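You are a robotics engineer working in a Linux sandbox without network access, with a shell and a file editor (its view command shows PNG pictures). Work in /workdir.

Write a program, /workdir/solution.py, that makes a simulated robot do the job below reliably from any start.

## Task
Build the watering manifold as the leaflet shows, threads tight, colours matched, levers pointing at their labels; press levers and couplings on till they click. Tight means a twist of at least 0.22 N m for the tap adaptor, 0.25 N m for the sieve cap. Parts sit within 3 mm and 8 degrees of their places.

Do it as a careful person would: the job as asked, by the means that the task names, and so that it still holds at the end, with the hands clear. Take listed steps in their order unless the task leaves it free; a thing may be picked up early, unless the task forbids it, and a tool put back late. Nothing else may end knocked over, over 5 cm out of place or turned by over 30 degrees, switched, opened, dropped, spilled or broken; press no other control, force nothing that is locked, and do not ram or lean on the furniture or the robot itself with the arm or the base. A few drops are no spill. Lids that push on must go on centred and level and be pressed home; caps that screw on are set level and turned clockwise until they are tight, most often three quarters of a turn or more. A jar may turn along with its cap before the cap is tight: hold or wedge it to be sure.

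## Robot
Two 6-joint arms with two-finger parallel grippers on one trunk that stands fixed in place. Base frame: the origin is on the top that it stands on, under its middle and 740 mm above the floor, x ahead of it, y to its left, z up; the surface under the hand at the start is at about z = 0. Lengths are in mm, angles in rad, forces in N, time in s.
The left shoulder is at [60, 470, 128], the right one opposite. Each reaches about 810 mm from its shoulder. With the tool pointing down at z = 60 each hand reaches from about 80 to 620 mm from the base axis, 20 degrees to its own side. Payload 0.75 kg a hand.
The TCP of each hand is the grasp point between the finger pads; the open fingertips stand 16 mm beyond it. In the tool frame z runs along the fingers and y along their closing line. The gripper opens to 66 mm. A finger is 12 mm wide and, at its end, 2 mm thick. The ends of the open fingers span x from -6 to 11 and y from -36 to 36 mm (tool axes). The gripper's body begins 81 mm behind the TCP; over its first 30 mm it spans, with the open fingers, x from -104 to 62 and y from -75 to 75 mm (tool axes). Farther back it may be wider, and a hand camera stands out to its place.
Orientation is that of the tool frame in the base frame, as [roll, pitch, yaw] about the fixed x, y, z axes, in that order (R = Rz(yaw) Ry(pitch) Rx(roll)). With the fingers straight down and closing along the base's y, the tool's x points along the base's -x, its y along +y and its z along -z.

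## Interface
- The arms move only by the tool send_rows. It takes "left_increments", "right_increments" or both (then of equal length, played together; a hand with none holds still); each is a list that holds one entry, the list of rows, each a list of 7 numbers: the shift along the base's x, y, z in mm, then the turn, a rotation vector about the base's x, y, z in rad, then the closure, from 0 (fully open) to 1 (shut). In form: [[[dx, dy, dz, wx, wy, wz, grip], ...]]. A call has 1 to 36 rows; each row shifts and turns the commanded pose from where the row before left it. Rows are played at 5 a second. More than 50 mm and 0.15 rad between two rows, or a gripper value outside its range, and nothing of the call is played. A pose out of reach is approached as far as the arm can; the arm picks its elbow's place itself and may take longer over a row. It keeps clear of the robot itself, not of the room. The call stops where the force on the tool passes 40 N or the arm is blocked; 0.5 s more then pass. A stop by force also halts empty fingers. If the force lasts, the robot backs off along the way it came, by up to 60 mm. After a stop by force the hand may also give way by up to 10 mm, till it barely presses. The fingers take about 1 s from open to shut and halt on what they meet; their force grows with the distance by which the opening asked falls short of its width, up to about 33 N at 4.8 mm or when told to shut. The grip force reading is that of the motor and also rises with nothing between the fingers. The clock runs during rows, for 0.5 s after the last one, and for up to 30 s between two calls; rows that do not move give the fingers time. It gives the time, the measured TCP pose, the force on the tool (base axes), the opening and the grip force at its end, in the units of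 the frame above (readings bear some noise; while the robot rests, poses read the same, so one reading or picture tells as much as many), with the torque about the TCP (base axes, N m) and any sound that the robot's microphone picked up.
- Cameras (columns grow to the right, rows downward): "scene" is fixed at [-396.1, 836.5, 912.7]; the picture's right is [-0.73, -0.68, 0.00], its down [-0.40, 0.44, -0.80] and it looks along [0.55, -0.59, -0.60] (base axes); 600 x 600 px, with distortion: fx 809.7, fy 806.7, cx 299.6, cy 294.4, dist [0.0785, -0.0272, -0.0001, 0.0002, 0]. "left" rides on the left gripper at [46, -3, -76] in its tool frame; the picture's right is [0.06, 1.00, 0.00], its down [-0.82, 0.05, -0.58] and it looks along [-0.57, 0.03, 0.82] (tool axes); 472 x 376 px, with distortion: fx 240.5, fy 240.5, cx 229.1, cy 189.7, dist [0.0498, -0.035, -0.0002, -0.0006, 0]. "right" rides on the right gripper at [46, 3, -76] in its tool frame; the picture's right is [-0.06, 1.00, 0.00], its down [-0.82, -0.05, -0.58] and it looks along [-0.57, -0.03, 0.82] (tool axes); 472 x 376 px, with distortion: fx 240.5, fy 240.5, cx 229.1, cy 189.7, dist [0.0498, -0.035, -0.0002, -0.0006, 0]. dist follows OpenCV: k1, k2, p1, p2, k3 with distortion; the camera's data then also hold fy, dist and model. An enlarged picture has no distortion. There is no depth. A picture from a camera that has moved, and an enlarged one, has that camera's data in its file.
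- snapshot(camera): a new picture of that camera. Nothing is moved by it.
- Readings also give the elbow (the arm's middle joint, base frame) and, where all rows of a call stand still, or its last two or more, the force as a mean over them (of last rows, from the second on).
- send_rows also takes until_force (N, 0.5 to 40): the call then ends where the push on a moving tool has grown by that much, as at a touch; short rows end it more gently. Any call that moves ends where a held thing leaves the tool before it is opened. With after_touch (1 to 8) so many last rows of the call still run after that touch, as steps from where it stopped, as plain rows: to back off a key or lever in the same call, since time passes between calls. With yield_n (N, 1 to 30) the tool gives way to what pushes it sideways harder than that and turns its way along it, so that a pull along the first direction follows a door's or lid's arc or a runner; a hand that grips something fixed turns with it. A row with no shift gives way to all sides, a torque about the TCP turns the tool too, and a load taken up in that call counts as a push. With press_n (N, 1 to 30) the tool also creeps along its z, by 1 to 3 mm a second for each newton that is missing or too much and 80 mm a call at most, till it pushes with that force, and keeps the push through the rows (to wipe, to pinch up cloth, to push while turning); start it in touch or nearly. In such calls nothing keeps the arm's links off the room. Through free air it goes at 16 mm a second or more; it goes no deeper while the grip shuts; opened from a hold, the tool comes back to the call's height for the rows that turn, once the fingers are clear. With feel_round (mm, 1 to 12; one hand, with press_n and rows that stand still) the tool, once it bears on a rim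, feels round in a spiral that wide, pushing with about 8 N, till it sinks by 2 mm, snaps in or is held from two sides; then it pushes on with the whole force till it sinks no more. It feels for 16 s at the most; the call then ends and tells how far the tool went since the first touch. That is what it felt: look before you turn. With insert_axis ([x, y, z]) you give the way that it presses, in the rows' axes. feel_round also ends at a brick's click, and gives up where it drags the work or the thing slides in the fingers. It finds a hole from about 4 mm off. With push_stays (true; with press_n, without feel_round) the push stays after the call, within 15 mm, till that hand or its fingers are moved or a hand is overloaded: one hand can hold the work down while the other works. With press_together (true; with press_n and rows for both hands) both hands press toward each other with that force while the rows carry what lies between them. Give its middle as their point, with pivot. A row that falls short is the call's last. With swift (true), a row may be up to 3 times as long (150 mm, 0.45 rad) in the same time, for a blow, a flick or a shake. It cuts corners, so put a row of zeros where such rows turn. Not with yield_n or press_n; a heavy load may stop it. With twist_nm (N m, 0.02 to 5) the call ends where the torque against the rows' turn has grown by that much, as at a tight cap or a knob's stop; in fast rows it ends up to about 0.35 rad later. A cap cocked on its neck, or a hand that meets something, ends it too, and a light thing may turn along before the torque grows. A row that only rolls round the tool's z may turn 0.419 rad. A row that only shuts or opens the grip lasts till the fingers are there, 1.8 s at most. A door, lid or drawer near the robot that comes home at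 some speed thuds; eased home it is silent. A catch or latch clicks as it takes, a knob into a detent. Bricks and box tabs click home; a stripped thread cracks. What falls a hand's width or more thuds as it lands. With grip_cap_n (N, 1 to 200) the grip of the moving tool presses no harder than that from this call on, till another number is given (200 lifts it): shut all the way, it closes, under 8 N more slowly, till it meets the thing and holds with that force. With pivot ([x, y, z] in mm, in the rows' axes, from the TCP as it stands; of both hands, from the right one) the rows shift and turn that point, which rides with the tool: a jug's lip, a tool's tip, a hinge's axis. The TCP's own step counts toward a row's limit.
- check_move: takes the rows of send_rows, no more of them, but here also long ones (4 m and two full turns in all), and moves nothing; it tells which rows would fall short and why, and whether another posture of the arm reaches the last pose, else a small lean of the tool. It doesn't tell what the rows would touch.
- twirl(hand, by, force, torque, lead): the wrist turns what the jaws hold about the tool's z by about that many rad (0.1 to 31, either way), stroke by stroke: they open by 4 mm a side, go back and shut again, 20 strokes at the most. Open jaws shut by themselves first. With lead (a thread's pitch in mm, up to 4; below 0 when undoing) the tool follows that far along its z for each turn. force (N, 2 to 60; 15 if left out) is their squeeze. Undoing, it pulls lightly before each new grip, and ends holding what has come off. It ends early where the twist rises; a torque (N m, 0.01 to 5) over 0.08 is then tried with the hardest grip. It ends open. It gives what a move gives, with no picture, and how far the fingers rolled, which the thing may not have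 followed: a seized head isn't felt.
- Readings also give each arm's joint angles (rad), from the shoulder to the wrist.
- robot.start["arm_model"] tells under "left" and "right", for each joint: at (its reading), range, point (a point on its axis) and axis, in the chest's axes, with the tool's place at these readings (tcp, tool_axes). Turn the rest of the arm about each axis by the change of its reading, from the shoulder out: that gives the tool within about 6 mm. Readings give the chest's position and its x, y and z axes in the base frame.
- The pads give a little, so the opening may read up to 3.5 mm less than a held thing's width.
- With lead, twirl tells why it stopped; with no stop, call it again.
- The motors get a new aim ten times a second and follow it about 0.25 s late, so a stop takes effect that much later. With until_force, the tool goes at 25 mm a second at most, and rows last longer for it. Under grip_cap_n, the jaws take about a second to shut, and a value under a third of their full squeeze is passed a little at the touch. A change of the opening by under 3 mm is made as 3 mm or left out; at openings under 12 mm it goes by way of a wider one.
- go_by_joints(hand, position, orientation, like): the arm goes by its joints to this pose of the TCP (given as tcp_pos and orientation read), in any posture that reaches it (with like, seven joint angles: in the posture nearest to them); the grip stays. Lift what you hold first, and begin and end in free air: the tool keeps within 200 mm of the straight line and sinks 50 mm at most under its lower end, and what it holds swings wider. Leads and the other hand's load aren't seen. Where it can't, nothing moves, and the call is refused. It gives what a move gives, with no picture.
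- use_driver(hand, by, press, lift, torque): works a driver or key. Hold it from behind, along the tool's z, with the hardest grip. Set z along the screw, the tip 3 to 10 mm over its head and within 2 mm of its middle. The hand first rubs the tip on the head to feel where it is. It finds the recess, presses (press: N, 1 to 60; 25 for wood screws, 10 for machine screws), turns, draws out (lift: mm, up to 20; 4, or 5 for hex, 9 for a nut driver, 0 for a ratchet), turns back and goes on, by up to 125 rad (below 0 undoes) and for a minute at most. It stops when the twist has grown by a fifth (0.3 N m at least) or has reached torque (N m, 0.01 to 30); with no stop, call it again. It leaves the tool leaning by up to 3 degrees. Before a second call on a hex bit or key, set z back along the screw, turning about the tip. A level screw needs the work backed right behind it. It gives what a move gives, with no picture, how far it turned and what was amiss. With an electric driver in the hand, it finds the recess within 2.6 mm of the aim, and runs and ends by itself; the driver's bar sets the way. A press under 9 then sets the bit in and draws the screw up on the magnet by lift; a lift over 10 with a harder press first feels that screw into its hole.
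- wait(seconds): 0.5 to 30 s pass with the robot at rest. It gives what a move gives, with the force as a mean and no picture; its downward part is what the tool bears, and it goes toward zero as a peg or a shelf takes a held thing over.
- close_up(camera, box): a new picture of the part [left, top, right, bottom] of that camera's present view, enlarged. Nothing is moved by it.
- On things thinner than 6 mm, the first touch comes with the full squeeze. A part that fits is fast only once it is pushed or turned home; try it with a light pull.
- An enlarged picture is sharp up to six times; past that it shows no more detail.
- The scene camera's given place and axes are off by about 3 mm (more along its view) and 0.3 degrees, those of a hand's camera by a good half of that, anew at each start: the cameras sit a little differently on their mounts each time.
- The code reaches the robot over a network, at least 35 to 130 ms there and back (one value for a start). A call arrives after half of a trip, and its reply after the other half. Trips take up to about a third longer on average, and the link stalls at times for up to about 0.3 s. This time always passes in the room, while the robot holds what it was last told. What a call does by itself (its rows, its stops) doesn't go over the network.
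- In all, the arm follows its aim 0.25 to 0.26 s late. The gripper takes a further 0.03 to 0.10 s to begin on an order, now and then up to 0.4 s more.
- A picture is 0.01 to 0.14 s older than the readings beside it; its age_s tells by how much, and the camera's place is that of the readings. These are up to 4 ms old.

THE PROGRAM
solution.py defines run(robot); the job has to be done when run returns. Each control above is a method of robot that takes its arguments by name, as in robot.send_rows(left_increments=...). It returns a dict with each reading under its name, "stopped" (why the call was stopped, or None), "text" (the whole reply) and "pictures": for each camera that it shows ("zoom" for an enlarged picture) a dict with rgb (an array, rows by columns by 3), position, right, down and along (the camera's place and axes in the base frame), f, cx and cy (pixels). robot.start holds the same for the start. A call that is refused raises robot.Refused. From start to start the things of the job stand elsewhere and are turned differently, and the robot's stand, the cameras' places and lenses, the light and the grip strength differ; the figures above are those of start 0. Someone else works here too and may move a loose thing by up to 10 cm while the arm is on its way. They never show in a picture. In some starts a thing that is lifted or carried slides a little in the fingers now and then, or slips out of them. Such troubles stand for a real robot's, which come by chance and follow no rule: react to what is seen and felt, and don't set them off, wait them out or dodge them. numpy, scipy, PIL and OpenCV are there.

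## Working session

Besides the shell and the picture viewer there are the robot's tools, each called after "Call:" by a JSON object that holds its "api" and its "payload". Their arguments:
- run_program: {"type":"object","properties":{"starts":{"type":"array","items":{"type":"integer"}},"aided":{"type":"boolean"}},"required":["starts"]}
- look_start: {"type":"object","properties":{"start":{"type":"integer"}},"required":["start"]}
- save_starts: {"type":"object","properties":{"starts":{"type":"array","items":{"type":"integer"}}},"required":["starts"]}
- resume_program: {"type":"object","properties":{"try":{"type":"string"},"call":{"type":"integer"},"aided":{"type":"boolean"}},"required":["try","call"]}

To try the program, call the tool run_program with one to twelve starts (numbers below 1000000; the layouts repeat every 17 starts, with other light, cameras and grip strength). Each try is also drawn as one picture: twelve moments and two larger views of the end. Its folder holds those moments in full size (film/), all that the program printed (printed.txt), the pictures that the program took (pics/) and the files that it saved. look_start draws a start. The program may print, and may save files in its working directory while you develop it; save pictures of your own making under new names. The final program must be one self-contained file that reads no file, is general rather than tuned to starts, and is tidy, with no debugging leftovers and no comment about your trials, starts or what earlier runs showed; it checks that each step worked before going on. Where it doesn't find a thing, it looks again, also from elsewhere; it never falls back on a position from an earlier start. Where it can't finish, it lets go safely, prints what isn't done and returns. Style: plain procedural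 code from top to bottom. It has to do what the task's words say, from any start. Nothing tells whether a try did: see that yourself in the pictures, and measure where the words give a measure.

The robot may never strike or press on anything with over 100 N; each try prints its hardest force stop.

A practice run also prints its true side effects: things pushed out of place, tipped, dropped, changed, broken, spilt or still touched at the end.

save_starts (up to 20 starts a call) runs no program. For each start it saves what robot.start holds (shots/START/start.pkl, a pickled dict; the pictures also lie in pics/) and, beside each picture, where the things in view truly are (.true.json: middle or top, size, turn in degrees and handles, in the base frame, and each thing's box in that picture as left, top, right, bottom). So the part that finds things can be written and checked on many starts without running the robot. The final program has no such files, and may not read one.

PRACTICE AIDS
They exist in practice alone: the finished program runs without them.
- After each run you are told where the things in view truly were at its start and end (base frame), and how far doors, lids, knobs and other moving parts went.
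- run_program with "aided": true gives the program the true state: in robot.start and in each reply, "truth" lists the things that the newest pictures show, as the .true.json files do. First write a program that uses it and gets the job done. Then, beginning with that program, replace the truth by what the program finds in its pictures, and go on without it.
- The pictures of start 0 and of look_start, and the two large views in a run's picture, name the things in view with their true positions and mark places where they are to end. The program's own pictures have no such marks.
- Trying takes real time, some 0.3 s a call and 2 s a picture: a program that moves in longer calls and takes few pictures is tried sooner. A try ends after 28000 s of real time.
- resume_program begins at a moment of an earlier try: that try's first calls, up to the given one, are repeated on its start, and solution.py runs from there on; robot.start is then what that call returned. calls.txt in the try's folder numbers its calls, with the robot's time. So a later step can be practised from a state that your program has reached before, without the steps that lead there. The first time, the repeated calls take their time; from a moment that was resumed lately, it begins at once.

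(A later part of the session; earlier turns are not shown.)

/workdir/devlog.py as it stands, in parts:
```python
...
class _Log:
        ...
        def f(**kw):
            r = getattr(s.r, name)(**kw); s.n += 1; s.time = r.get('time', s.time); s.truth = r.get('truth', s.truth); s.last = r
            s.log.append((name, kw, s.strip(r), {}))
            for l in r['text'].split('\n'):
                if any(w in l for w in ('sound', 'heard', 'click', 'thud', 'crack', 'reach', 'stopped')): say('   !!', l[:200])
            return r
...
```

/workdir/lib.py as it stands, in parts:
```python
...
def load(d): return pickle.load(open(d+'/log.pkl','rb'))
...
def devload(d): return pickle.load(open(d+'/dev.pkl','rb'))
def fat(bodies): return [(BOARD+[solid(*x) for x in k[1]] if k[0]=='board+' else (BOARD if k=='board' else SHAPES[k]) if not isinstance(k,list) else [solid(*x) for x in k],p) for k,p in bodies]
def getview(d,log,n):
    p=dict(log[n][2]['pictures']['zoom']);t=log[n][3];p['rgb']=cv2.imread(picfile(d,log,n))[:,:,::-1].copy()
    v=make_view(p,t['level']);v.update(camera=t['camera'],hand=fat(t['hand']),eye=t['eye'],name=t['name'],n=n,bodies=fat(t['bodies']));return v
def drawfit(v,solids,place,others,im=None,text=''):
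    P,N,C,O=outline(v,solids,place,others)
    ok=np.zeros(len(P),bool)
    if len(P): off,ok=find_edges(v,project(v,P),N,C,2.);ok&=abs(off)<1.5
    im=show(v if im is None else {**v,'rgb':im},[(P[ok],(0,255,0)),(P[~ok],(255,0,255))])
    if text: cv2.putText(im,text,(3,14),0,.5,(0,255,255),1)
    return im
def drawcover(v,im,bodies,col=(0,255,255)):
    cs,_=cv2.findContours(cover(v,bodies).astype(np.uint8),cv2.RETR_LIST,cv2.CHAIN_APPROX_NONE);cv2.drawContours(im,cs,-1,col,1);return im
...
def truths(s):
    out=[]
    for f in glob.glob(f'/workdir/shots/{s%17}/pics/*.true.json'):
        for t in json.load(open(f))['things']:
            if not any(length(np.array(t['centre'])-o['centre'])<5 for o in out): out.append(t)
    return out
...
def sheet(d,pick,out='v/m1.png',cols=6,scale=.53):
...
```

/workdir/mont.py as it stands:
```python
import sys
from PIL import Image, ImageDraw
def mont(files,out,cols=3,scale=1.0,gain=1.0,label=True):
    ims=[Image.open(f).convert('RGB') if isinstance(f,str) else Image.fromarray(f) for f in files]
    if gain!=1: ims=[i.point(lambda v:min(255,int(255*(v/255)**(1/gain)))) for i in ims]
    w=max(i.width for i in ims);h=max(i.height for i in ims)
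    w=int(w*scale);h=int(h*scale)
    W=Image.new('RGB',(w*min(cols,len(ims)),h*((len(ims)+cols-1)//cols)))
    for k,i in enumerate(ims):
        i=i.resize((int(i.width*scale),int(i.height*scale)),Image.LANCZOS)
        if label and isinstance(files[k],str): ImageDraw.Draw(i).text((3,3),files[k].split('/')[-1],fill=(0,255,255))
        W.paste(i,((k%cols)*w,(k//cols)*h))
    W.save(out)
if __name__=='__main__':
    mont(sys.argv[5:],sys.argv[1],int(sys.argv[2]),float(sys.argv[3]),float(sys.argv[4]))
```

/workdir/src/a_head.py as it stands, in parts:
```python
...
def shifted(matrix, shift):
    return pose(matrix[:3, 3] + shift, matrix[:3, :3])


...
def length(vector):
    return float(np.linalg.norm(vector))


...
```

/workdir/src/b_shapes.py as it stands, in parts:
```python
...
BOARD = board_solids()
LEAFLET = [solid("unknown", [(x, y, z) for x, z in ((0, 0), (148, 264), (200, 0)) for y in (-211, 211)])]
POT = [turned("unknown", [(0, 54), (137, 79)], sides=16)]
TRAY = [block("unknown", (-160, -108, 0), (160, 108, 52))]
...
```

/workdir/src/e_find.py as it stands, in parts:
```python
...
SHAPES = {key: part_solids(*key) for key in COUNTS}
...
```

Call:
{"api": "run_program", "payload": {"starts": [0,2,6,13]}}

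```text
start 0: the program ran to its end; ended at 279 s after 219 calls; force stops 0; side effects: none; picture: runs/013_start0/film.png
truly, at the start (base frame, mm): check valve middle [208.0, -115.0, 12.0], turned -118.0 degrees; check valve middle [193.0, 93.0, 12.0], turned -173.0 degrees; check valve middle [432.0, 262.0, 12.0], turned 110.0 degrees; check valve middle [432.0, 36.0, 12.0], turned -167.0 degrees; mesh sieve middle [377.0, 409.0, 23.0], turned 146.0 degrees; tap adaptor middle [210.0, -54.0, 22.0], turned 45.0 degrees; red hose coupling middle [428.0, -88.0, 15.0], turned 149.0 degrees; red tap lever middle [479.0, -344.0, 8.0], turned 122.0 degrees; tap adaptor middle [430.0, 190.0, 22.0], turned 44.0 degrees; yellow hose coupling middle [279.0, -493.0, 15.0], turned -122.0 degrees; yellow tap lever middle [393.0, -309.0, 8.0], turned -52.0 degrees; tap adaptor middle [597.0, 255.0, 22.0], turned 50.0 degrees; blue hose coupling middle [456.0, -257.0, 15.0], turned -100.0 degrees; blue tap lever middle [436.0, -497.0, 8.0], turned 25.0 degrees; tap adaptor middle [196.0, 397.0, 22.0], turned 156.0 degrees; orange hose coupling middle [447.0, -163.0, 15.0], turned 153.0 degrees
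truly, at the end (base frame, mm): check valve middle [208.0, -115.0, 12.0], turned -118.0 degrees; check valve middle [193.0, 93.0, 12.0], turned -173.0 degrees; check valve middle [432.0, 262.0, 12.0], turned 110.0 degrees; check valve middle [432.0, 36.0, 12.0], turned -167.0 degrees; mesh sieve middle [358.0, 85.0, 74.0], turned -152.0 degrees; tap adaptor middle [210.0, -54.0, 22.0], turned 45.0 degrees; red hose coupling middle [428.0, -88.0, 15.0], turned 149.0 degrees; red tap lever middle [479.0, -344.0, 8.0], turned 122.0 degrees; tap adaptor middle [430.0, 190.0, 22.0], turned 44.0 degrees; yellow hose coupling middle [279.0, -493.0, 15.0], turned -122.0 degrees; yellow tap lever middle [393.0, -309.0, 8.0], turned -52.0 degrees; tap adaptor middle [597.0, 255.0, 22.0], turned 50.0 degrees; blue hose coupling middle [456.0, -257.0, 15.0], turned -100.0 degrees; blue tap lever middle [436.0, -497.0, 8.0], turned 25.0 degrees; tap adaptor middle [196.0, 397.0, 22.0], turned 156.0 degrees; orange hose coupling middle [447.0, -163.0, 15.0], turned 153.0 degrees
0.09  0.28] [2.8, -3.0, 2.9] 
[200 257s] push    4 h 23.7 [ -0.62 178.31  75.32] off [-0.19  0.48] [2.3, -3.1, 2.6] 
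[201 258s] push    4 h 22.2 [ -0.73 178.26  73.82] off [-0.29  0.48] [1.6, -5.0, 2.4] 
[202 259s] push    4 h 20.5 [ -0.93 178.36  72.12] off [-0.49  0.59] [2.0, -3.4, 2.5] 
[203 260s] push    4 h 19.0 [ -0.94 178.36  70.62] off [-0.5   0.59] [2.2, -2.9, 2.9] 
[204 261s] push    4 h 18.0 [ -0.69 178.26  69.62] off [-0.3   0.49] [1.5, -3.1, 2.9] 
[205 262s] push    4 h 15.6 [ -0.98 178.23  67.21] off [-0.5  0.4] [0.8, -1.2, 2.6] 
[206 262s] push    4 h 13.4 [ -0.69 178.34  65.01] off [-0.21  0.5 ] [1.4, -2.4, 3.0] 
[207 263s] push    4 h 11.6 [ -0.79 178.45  63.21] off [-0.21  0.61] [1.0, -1.2, 2.2] 
[208 264s] push    4 h 9.5 [ -1.08 178.45  61.11] off [-0.51  0.51] [0.4, -1.8, 3.0] 
[209 265s] push    4 h 7.8 [ -0.98 178.56  59.41] off [-0.42  0.61] [0.1, -1.4, 1.8] 
[210 266s] push    4 h 5.9 [ -1.19 178.56  57.51] off [-0.62  0.61] [1.6, -2.0, 1.8] 
[211 267s] push    4 h 3.8 [ -1.   178.39  55.41] off [-0.52  0.52] [1.5, -3.1, 1.9] 
[212 268s] push    4 h 1.9 [ -1.   178.49  53.51] off [-0.53  0.62] [0.3, -2.0, 2.6] 
[213 269s] push    4 h 0.1 [ -1.11 178.2   51.71] off [-0.63  0.32] [0.1, -2.5, 2.9] 
[217 272s] sight_seat   [-0.03  0.29  0.67] 0.92
[218 272s] inspect sieve [-0.08  0.13 -4.33] [-0.    0.01  0.01] 0.61
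sieve: the sieve is not home: it is 4.3 mm off
[218 272s] recover []
[218 272s] choose ===== sieve [358.71  84.51  46.67] {'left': [0.0, -0.25, 0.25]}
sieve: no way is clear to take the sieve
[218 272s] recover []
[218 272s] choose ===== sieve [358.71  84.51  46.67] {'left': [0.0, -0.25, 0.25]}
sieve: no way is clear to take the sieve
[218 272s] recover []
[218 272s] choose ===== sieve [358.71  84.51  46.67] {'left': [0.0, -0.25, 0.25]}
sieve: no way is clear to take the sieve
[218 272s] recover []
[218 272s] choose ===== sieve [358.71  84.51  46.67] {'left': [0.0, -0.25, 0.25]}
sieve: no way is clear to take the sieve
[218 272s] recover []
Not done: sieve, cap, valve of the red outlet, valve of the yellow outlet, valve of the blue outlet, valve of the orange outlet, adaptor of the red outlet, adaptor of the yellow outlet, adaptor of the blue outlet, adaptor of the orange outlet, lever of the red outlet, lever of the yellow outlet, lever of the blue outlet, lever of the orange outlet, coupling of the red outlet, coupling of the yellow outlet, coupling of the blue outlet, coupling of the orange outlet
[219 279s] end; cpu 46

start 2: the program ran to its end; ended at 667 s after 678 calls; force stops 0; side effects: none; picture: runs/013_start2/film.png
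truly, at the start (base frame, mm): check valve middle [140.0, -173.0, 12.0], turned 70.0 degrees; check valve middle [79.0, -163.0, 12.0], turned 90.0 degrees; check valve middle [330.0, 304.0, 12.0], turned -9.0 degrees; check valve middle [308.0, 159.0, 12.0], turned -52.0 degrees; mesh sieve middle [464.0, 167.0, 23.0], turned -96.0 degrees; tap adaptor middle [391.0, -145.0, 22.0], turned -36.0 degrees; red hose coupling middle [295.0, -461.0, 15.0], turned 54.0 degrees; red tap lever middle [214.0, -464.0, 8.0], turned 102.0 degrees; tap adaptor middle [539.0, 176.0, 22.0], turned 153.0 degrees; yellow hose coupling middle [374.0, -642.0, 15.0], turned 93.0 degrees; yellow tap lever middle [24.0, -327.0, 8.0], turned -121.0 degrees; tap adaptor middle [130.0, 258.0, 22.0], turned -78.0 degrees; blue hose coupling middle [260.0, -558.0, 15.0], turned 114.0 degrees; blue tap lever middle [252.0, -642.0, 8.0], turned -168.0 degrees; tap adaptor middle [268.0, 100.0, 22.0], turned 55.0 degrees; orange hose coupling middle [384.0, -264.0, 15.0], turned 180.0 degrees
truly, at the end (base frame, mm): check valve middle [140.0, -173.0, 12.0], turned 70.0 degrees; check valve middle [79.0, -163.0, 12.0], turned 90.0 degrees; check valve middle [330.0, 304.0, 12.0], turned -9.0 degrees; check valve middle [308.0, 159.0, 12.0], turned -52.0 degrees; mesh sieve middle [309.0, -65.0, 74.0], turned -148.0 degrees; tap adaptor middle [391.0, -145.0, 22.0], turned -36.0 degrees; red hose coupling middle [295.0, -461.0, 15.0], turned 54.0 degrees; red tap lever middle [214.0, -464.0, 8.0], turned 102.0 degrees; tap adaptor middle [539.0, 176.0, 22.0], turned 153.0 degrees; yellow hose coupling middle [374.0, -642.0, 15.0], turned 93.0 degrees; yellow tap lever middle [24.0, -327.0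, 8.0], turned -121.0 degrees; tap adaptor middle [130.0, 258.0, 22.0], turned -78.0 degrees; blue hose coupling middle [260.0, -558.0, 15.0], turned 114.0 degrees; blue tap lever middle [252.0, -642.0, 8.0], turned -168.0 degrees; tap adaptor middle [268.0, 100.0, 22.0], turned 55.0 degrees; orange hose coupling middle [384.0, -264.0, 15.0], turned 180.0 degrees
s] choose ===== sieve [466.34 168.04  -3.18] {'left': [-0.25, 0.25], 'right': [0.0, -0.25, 0.25]}
[259 247s] pick left [467.43 167.62  -4.16] w 29.7 q [-0.74  0.5   1.5   0.29  0.98 -0.79]
[261 249s] look_in_hand   [ 8.95  0.85 46.44] [-0.24  0.01 -0.97]
[263 252s] look_in_hand   [ 9.37  0.41 46.32] [-0.24  0.01 -0.97]
[264 252s] sight_seat   [0.09 0.35 0.22] 0.74
[266 253s] look_in_hand   [ 9.48  0.38 46.69] [-0.25  0.01 -0.97]
[267 253s] sight_seat   [-0.02  0.25 -0.47] 0.66
[273 259s] push    4 h 31.5 [ -4.05 177.84  82.  ] off [-3.35  0.02] [-0.2, -1.0, 1.3] 
[276 261s] look_in_hand   [ 9.67  0.8  46.39] [-0.24  0.   -0.97]
[277 261s] sight_seat   [ 0.21  0.34 -0.27] 0.72
[279 262s] look_in_hand   [ 9.38  0.52 46.25] [-0.25  0.01 -0.97]
[280 262s] sight_seat   [0.09 0.33 0.15] 0.73
[284 266s] push    4 h 28.8 [ -1.69 178.71  79.91] off [-1.19  0.8 ] [3.3, -3.8, 6.2] 
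[285 268s] push    4 h 23.2 [ -1.64 179.57  74.35] off [-1.17  1.42] [1.3, -3.5, 2.3] 
[286 268s] push    4 h 17.2 [ -2.03 180.    68.37] off [-1.43  1.72] [1.7, -2.0, 1.8] 
[287 269s] push    4 h 11.4 [ -1.79 179.78  62.56] off [-1.25  1.56] [1.5, -2.7, 2.2] 
[288 270s] push    4 h 5.5 [ -1.8  179.49  56.58] off [-1.26  1.39] [2.8, -5.0, 3.7] 
[289 271s] push    4 h 2.4 [ -1.59 179.    53.54] off [-1.    0.99] [1.8, -3.8, 4.9] 
[290 272s] push    4 h 1.3 [ -1.53 179.03  52.38] off [-0.88  1.09] [1.5, -2.9, 9.5] 
[291 273s] push    4 h 1.2 [ -1.43 179.02  52.35] off [-0.87  1.11] [0.5, -2.3, 11.7] 
[295 277s] sight_seat   [ 0.32  0.04 -0.36] 0.68
[296 277s] inspect sieve [ 0.07  0.28 -3.3 ] [ 0.01  0.02 -0.  ] 0.78
sieve: the sieve is not home: it is 3.3 mm off
[296 277s] recover []
[296 277s] choose ===== sieve [312.94 -65.53  47.7 ] {'left': [-0.25, 0.25], 'right': [0.0, -0.25, 0.25]}
sieve: the sieve is no longer where it was
[306 298s] recover [('sieve', 'plain')]
sieve: no sieve is to be seen
[489 480s] recover [('sieve', 'plain')]
sieve: no sieve is to be seen
[678 665s] recover [('sieve', 'plain')]
Not done: sieve, cap, valve of the red outlet, valve of the yellow outlet, valve of the blue outlet, valve of the orange outlet, adaptor of the red outlet, adaptor of the yellow outlet, adaptor of the blue outlet, adaptor of the orange outlet, lever of the red outlet, lever of the yellow outlet, lever of the blue outlet, lever of the orange outlet, coupling of the red outlet, coupling of the yellow outlet, coupling of the blue outlet, coupling of the orange outlet
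[678 665s] end; cpu 167

start 6: the program ran to its end; ended at 225 s after 177 calls; force stops 0; side effects: none; picture: runs/013_start6/film.png
truly, at the start (base frame, mm): check valve middle [315.0, 323.0, 12.0], turned 70.0 degrees; check valve middle [308.0, 525.0, 12.0], turned 119.0 degrees; check valve middle [312.0, 375.0, 12.0], turned 99.0 degrees; check valve middle [403.0, 396.0, 12.0], turned -84.0 degrees; mesh sieve middle [165.0, 263.0, 23.0], turned 172.0 degrees; tap adaptor middle [269.0, 450.0, 22.0], turned 106.0 degrees; red tap lever middle [115.0, -82.0, 8.0], turned 123.0 degrees; tap adaptor middle [415.0, 525.0, 22.0], turned -13.0 degrees; yellow hose coupling middle [363.0, -157.0, 15.0], turned -47.0 degrees; yellow tap lever middle [212.0, -79.0, 8.0], turned -18.0 degrees; tap adaptor middle [450.0, 287.0, 22.0], turned -93.0 degrees; blue hose coupling middle [453.0, -274.0, 15.0], turned -102.0 degrees; blue tap lever middle [342.0, -259.0, 8.0], turned -179.0 degrees; tap adaptor middle [198.0, 443.0, 22.0], turned 65.0 degrees; orange hose coupling middle [431.0, -139.0, 15.0], turned -83.0 degrees; orange tap lever middle [204.0, -276.0, 8.0], turned 102.0 degrees
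truly, at the end (base frame, mm): check valve middle [315.0, 323.0, 12.0], turned 70.0 degrees; check valve middle [308.0, 525.0, 12.0], turned 119.0 degrees; check valve middle [312.0, 375.0, 12.0], turned 99.0 degrees; check valve middle [403.0, 396.0, 12.0], turned -84.0 degrees; mesh sieve middle [359.0, 235.0, 74.0], turned 174.0 degrees; tap adaptor middle [269.0, 450.0, 22.0], turned 106.0 degrees; red hose coupling middle [156.0, -339.0, 15.0], turned -166.0 degrees; red tap lever middle [115.0, -82.0, 8.0], turned 123.0 degrees; tap adaptor middle [415.0, 525.0, 22.0], turned -13.0 degrees; yellow hose coupling middle [363.0, -157.0, 15.0], turned -47.0 degrees; yellow tap lever middle [212.0, -79.0, 8.0], turned -18.0 degrees; tap adaptor middle [450.0, 287.0, 22.0], turned -93.0 degrees; blue hose coupling middle [453.0, -274.0, 15.0], turned -102.0 degrees; blue tap lever middle [342.0, -259.0, 8.0], turned -179.0 degrees; tap adaptor middle [198.0, 443.0, 22.0], turned 65.0 degrees; orange hose coupling middle [431.0, -139.0, 15.0], turned -83.0 degrees
3s] look_in_hand   [-0.82  0.82 48.89] [ 0. -0. -1.]
[124 173s] sight_seat   [ 0.2  -0.04  1.27] 0.95
[126 175s] look_in_hand   [-0.71  1.21 49.22] [ 0. -0. -1.]
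[127 175s] sight_seat   [0.46 0.14 0.95] 0.85
[129 177s] push    4 h 27.6 [ -1.32 179.27  79.59] off [-1.35  1.03] [1.6, -1.5, 4.0] 
[130 178s] push    4 h 22.5 [ -0.69 178.39  74.44] off [-0.82  0.24] [2.5, -2.8, 2.7] 
[131 179s] push    4 h 17.8 [ -1.06 178.3   69.73] off [-1.2   0.14] [3.3, -2.5, 2.3] 
[132 180s] push    4 h 13.2 [ -1.35 178.59  65.12] off [-1.49  0.43] [2.5, -2.7, 2.6] 
[133 181s] push    4 h 8.5 [ -1.22 178.6   60.48] off [-1.47  0.53] [2.8, -2.5, 3.0] 
[134 182s] push    4 h 4.1 [ -1.2  178.4   56.06] off [-1.45  0.33] [3.4, -2.6, 3.2] 
[135 183s] push    4 h 0.4 [ -0.82 178.45  52.33] off [-1.22  0.35] [3.1, -2.0, 4.1] 
[139 187s] sight_seat   [0.49 0.02 0.94] 0.92
[140 187s] inspect sieve [-0.03  0.28 -3.66] [-0.   -0.   -0.01] 0.67
sieve: the sieve is not home: it is 3.7 mm off
[140 187s] recover []
[140 187s] choose ===== sieve [350.94 238.58  47.34] {'left': [0.0, -0.25, 0.25]}
[152 199s] pick left [351.42 238.39  47.94] w 29.4 q [-0.69  0.11  1.86  0.01  1.1  -0.72]
[156 202s] sight_seat   [ 0.49 -0.04  0.83] 0.83
[157 202s] inspect sieve [-0.07  0.18 -3.52] [-0.01  0.    0.01] 0.71
sieve: the sieve is not home: it is 3.5 mm off
[158 204s] recover []
[158 204s] choose ===== sieve [350.91 238.48  47.48] {'left': [0.0, -0.25, 0.25]}
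[170 216s] pick left [351.56 238.61  48.03] w 29.4 q [-0.68  0.12  1.86  0.01  1.11 -0.74]
[174 219s] sight_seat   [0.34 0.23 0.92] 0.81
[175 219s] inspect sieve [-0.04  0.07 -3.85] [-0.01  0.02 -0.01] 0.76
sieve: the sieve is not home: it is 3.8 mm off
[176 221s] recover []
[176 221s] choose ===== sieve [350.94 238.37  47.15] {'left': [0.0, -0.25, 0.25]}
sieve: no way is clear to take the sieve
[176 221s] recover []
[176 221s] choose ===== sieve [350.94 238.37  47.15] {'left': [0.0, -0.25, 0.25]}
sieve: no way is clear to take the sieve
[176 221s] recover []
Not done: sieve, cap, valve of the blue outlet, valve of the orange outlet, valve of the yellow outlet, valve of the red outlet, adaptor of the blue outlet, adaptor of the orange outlet, adaptor of the yellow outlet, adaptor of the red outlet, lever of the blue outlet, lever of the orange outlet, lever of the yellow outlet, lever of the red outlet, coupling of the blue outlet, coupling of the orange outlet, coupling of the yellow outlet, coupling of the red outlet
[177 225s] end; cpu 41

start 13: the program ran to its end; ended at 232 s after 190 calls; force stops 0; side effects: none; picture: runs/013_start13/film.png
truly, at the start (base frame, mm): check valve middle [191.0, 50.0, 12.0], turned -131.0 degrees; check valve middle [225.0, 383.0, 12.0], turned -143.0 degrees; check valve middle [251.0, 555.0, 12.0], turned -160.0 degrees; check valve middle [423.0, 221.0, 12.0], turned 101.0 degrees; mesh sieve middle [61.0, 279.0, 23.0], turned -138.0 degrees; tap adaptor middle [430.0, 107.0, 22.0], turned -81.0 degrees; red hose coupling middle [196.0, -178.0, 15.0], turned 166.0 degrees; red tap lever middle [413.0, -248.0, 8.0], turned 110.0 degrees; tap adaptor middle [422.0, 319.0, 22.0], turned 173.0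 degrees; yellow hose coupling middle [389.0, -325.0, 15.0], turned -142.0 degrees; yellow tap lever middle [335.0, -206.0, 8.0], turned 86.0 degrees; tap adaptor middle [289.0, 476.0, 22.0], turned -86.0 degrees; blue hose coupling middle [445.0, 36.0, 15.0], turned 175.0 degrees; blue tap lever middle [168.0, -360.0, 8.0], turned -5.0 degrees; tap adaptor middle [340.0, 315.0, 22.0], turned -177.0 degrees; orange hose coupling middle [406.0, -181.0, 15.0], turned -169.0 degrees
truly, at the end (base frame, mm): check valve middle [191.0, 50.0, 12.0], turned -131.0 degrees; check valve middle [225.0, 383.0, 12.0], turned -143.0 degrees; check valve middle [251.0, 555.0, 12.0], turned -160.0 degrees; check valve middle [423.0, 221.0, 12.0], turned 101.0 degrees; mesh sieve middle [358.0, 184.0, 74.0], turned -149.0 degrees; tap adaptor middle [430.0, 107.0, 22.0], turned -81.0 degrees; red hose coupling middle [196.0, -178.0, 15.0], turned 166.0 degrees; red tap lever middle [413.0, -248.0, 8.0], turned 110.0 degrees; tap adaptor middle [422.0, 319.0, 22.0], turned 173.0 degrees; yellow hose coupling middle [389.0, -325.0, 15.0], turned -142.0 degrees; yellow tap lever middle [335.0, -206.0, 8.0], turned 86.0 degrees; tap adaptor middle [289.0, 476.0, 22.0], turned -86.0 degrees; blue hose coupling middle [445.0, 36.0, 15.0], turned 175.0 degrees; blue tap lever middle [168.0, -360.0, 8.0], turned -5.0 degrees; tap adaptor middle [340.0, 315.0, 22.0], turned -177.0 degrees; orange hose coupling middle [406.0, -181.0, 15.0], turned -169.0 degrees
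-3.2, 4.5] 
[165 206s] push    4 h 27.4 [ -0.28 178.84  79.  ] off [-0.79  1.24] [1.6, -2.0, 3.5] 
[166 207s] push    4 h 27.6 [ -0.18 178.74  79.2 ] off [-0.69  1.14] [2.3, -2.4, 4.9] 
[169 209s] look_in_hand   [-0.32  0.63 49.83] [ 0.  0. -1.]
[170 209s] sight_seat   [0.25 0.03 0.59] 0.77
[174 214s] push    4 h 29.0 [  0.68 180.04  80.64] off [-0.22  2.03] [-0.2, 0.1, 1.1] 
[175 214s] push    4 h 26.8 [  0.59 178.94  78.41] off [-0.51  1.02] [0.5, -1.0, 4.9] 
[176 215s] push    4 h 23.6 [  0.19 178.33  75.21] off [-0.81  0.41] [1.1, -1.9, 2.3] 
[177 216s] push    4 h 20.3 [  0.38 178.52  71.92] off [-0.61  0.51] [0.3, -2.2, 1.9] 
[178 217s] push    4 h 17.3 [ -0.02 178.51  68.91] off [-1.01  0.5 ] [1.0, -2.1, 2.8] 
[179 218s] push    4 h 14.0 [  0.07 178.4   65.6 ] off [-0.92  0.39] [0.5, -2.0, 2.9] 
[180 219s] push    4 h 11.0 [  0.06 178.59  62.6 ] off [-0.93  0.58] [0.3, -2.0, 2.6] 
[181 220s] push    4 h 8.3 [ -0.15 178.38  59.9 ] off [-1.03  0.37] [2.2, -2.5, 3.0] 
[182 221s] push    4 h 5.2 [  0.04 178.16  56.79] off [-0.84  0.16] [1.5, -2.1, 2.2] 
[183 222s] push    4 h 2.3 [  0.03 178.45  53.88] off [-0.85  0.45] [0.9, -2.9, 2.2] 
[184 223s] push    4 h -0.7 [  0.03 178.45  50.89] off [-0.85  0.35] [1.6, -1.6, 2.7] 
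[188 226s] sight_seat   [ 0.45 -0.09  0.62] 0.82
[189 226s] inspect sieve [-0.06 -0.19 -3.94] [ 0. -0.  0.] 0.71
sieve: the sieve is not home: it is 3.9 mm off
[189 226s] recover []
[189 226s] choose ===== sieve [354.67 187.92  47.06] {'left': [0.0, -0.25, 0.25]}
sieve: no way is clear to take the sieve
[189 226s] recover []
[189 226s] choose ===== sieve [354.67 187.92  47.06] {'left': [0.0, -0.25, 0.25]}
sieve: no way is clear to take the sieve
[189 226s] recover []
[189 226s] choose ===== sieve [354.67 187.92  47.06] {'left': [0.0, -0.25, 0.25]}
sieve: no way is clear to take the sieve
[189 226s] recover []
[189 226s] choose ===== sieve [354.67 187.92  47.06] {'left': [0.0, -0.25, 0.25]}
sieve: no way is clear to take the sieve
[189 226s] recover []
Not done: sieve, cap, valve of the blue outlet, valve of the yellow outlet, valve of the orange outlet, valve of the red outlet, adaptor of the blue outlet, adaptor of the yellow outlet, adaptor of the orange outlet, adaptor of the red outlet, lever of the blue outlet, lever of the yellow outlet, lever of the orange outlet, lever of the red outlet, coupling of the blue outlet, coupling of the yellow outlet, coupling of the orange outlet, coupling of the red outlet
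[190 232s] end; cpu 41
```

```bash
cd /workdir; export OMP_NUM_THREADS=1 OPENBLAS_NUM_THREADS=1; grep -h prepare runs/013_*/printed.txt; python3 -c "
from lib import *
d='runs/013_start6';log=load(d);D=devload(d)
v=getview(d,log,140);f=[f for f in D['fits'] if f['n']==140][-1]
S=SHAPES['sieve','plain'];o=fat(f['others'])
a=drawfit(v,S,f['place'],o);b=drawfit(v,S,shifted(f['place'],3.66*Z),o)
ims=[v['rgb'].astype(np.uint8),a,b]
d='runs/013_start2';log=load(d);D=devload(d)
S={'board':BOARD,'leaflet':LEAFLET,'pot':POT,'tray':TRAY}
B=[(S[k],p) for k,p in D['job']['fixtures'].items() if k in S]
K=[i for i,e in enumerate(log) if e[0]=='close_up' and e[3]['name']=='right' and e[1]['box'][2]-e[1]['box'][0]>460 and i<255]
for n in K[11:20]:
    v=getview(d,log,n);ims.append(drawcover(v,drawcover(v,v['rgb'].astype(np.uint8),B),[(SHAPES[k],p) for k,p,s in D['job']['parts']],(255,0,255)))
mont(ims,'v/m1.png',4,.85,1.3)
"
```

```text
[153 214s] prepare [] 18 ['board', 'leaflet', 'left', 'post', 'pot', 'right', 'tray'] cpu 41
[116 162s] prepare [] 18 ['board', 'leaflet', 'left', 'post', 'pot', 'right', 'tray'] cpu 37
[245 229s] prepare [] 22 ['board', 'leaflet', 'left', 'post', 'pot', 'right', 'tray'] cpu 61
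[108 145s] prepare [] 18 ['board', 'leaflet', 'left', 'post', 'pot', 'right', 'tray'] cpu 37
```

View /workdir/v/m1.png

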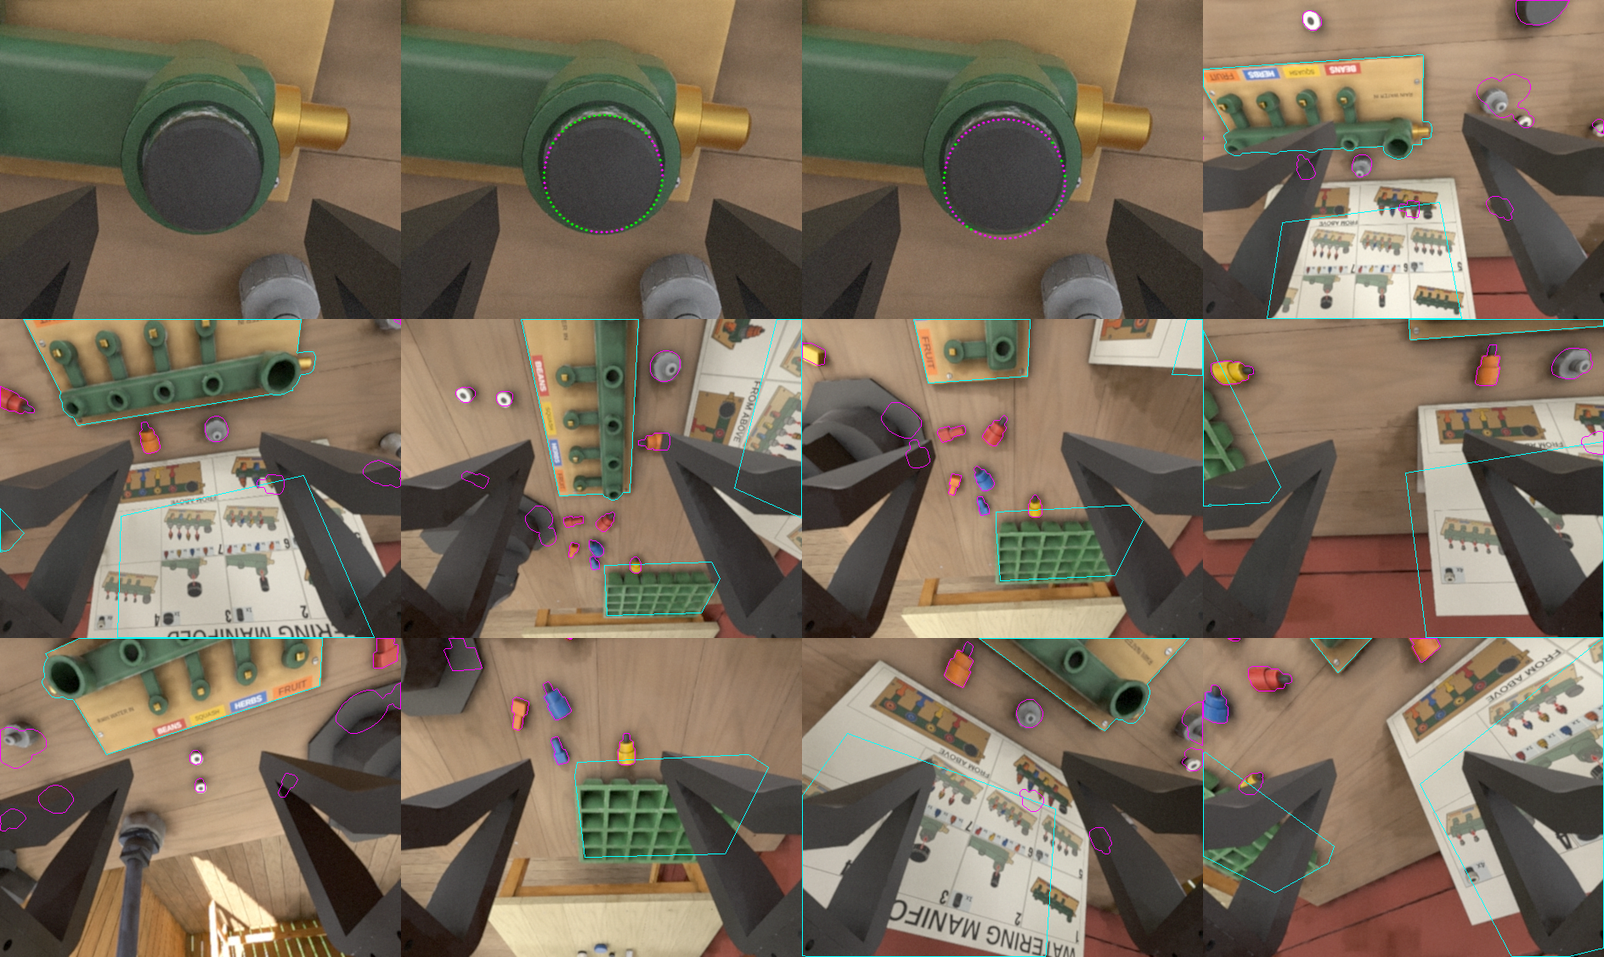

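```bash
cd /workdir; export OMP_NUM_THREADS=1 OPENBLAS_NUM_THREADS=1; python3 -c "
from lib import *
d='runs/013_start2';T=truths(2);D=devload(d)
ok=[]
def bad(n,spot,key,sc):
    return sc>.55 and not any(length((spot-t['centre'])[:2])<22 and key[0] in t['name'] for t in T)
sheet(d,bad,cols=5,scale=.6)
for r in ('0','2','6','13'):
    D=devload('runs/013_start'+r);print(r,[(k[0][:3],round(s,2),round(p[2,3])) for k,p,s in D['job']['parts']])
"
```

```text
0 [('ada', 0.91, 1), ('val', 0.92, -1), ('val', 0.97, 0), ('cap', 0.85, -2), ('ada', 0.93, 1), ('val', 0.87, -1), ('ada', 0.92, 1), ('sie', 0.75, 47), ('val', 0.93, -1), ('cou', 0.86, 13), ('ada', 0.86, 1), ('lev', 0.94, -2), ('cou', 0.89, 14), ('lev', np.float64(0.74), -2), ('cou', 0.9, 13), ('cou', 0.96, 15), ('lev', 1.0, -1), ('lev', np.float64(0.83), -1)]
2 [('ada', 0.8, 1), ('val', 0.99, -1), ('ada', 0.91, 1), ('val', 0.99, -1), ('ada', 0.86, 0), ('cou', np.float64(0.73), 14), ('cou', 0.93, 13), ('val', 0.83, -1), ('lev', 0.97, -1), ('cou', 0.88, 14), ('lev', np.float64(0.78), -1), ('lev', 0.96, 0), ('val', 0.95, 0), ('ada', np.float64(0.7), 0), ('cap', 0.71, -1), ('lev', 0.88, -2), ('val', np.float64(0.79), -1), ('cou', 0.9, 15), ('ada', np.float64(0.61), 43), ('ada', 0.57, 19), ('ada', 0.64, 44), ('ada', np.float64(0.79), 1), ('ada', np.float64(0.61), 19), ('lev', 0.68, 10), ('cap', 0.58, 28)]
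6 [('sie', 0.94, 47), ('val', 0.93, -1), ('val', 0.89, -2), ('lev', 1.0, -4), ('ada', 0.73, 0), ('val', 0.92, -1), ('ada', 0.94, 1), ('ada', 0.85, 2), ('ada', 0.83, 0), ('val', 0.89, -1), ('cap', 0.92, -2), ('cou', 0.98, 14), ('lev', 0.98, -3), ('lev', np.float64(0.78), 0), ('cou', 0.93, 14), ('lev', 0.92, -1), ('cou', np.float64(0.79), 15), ('cou', np.float64(0.63), 14)]
13 [('val', 0.97, -1), ('ada', 0.83, 1), ('cou', 0.99, 12), ('lev', np.float64(0.81), -2), ('cou', 0.9, 14), ('val', 0.81, 0), ('ada', 0.87, 0), ('val', 0.81, -1), ('cap', np.float64(0.65), -1), ('ada', 0.74, 0), ('val', 0.89, -1), ('ada', 0.91, 1), ('lev', 1.0, -2), ('cou', 0.96, 14), ('lev', 1.0, -3), ('cou', np.float64(0.91), 15), ('lev', 0.72, -1), ('sie', 0.89, 47)]
```

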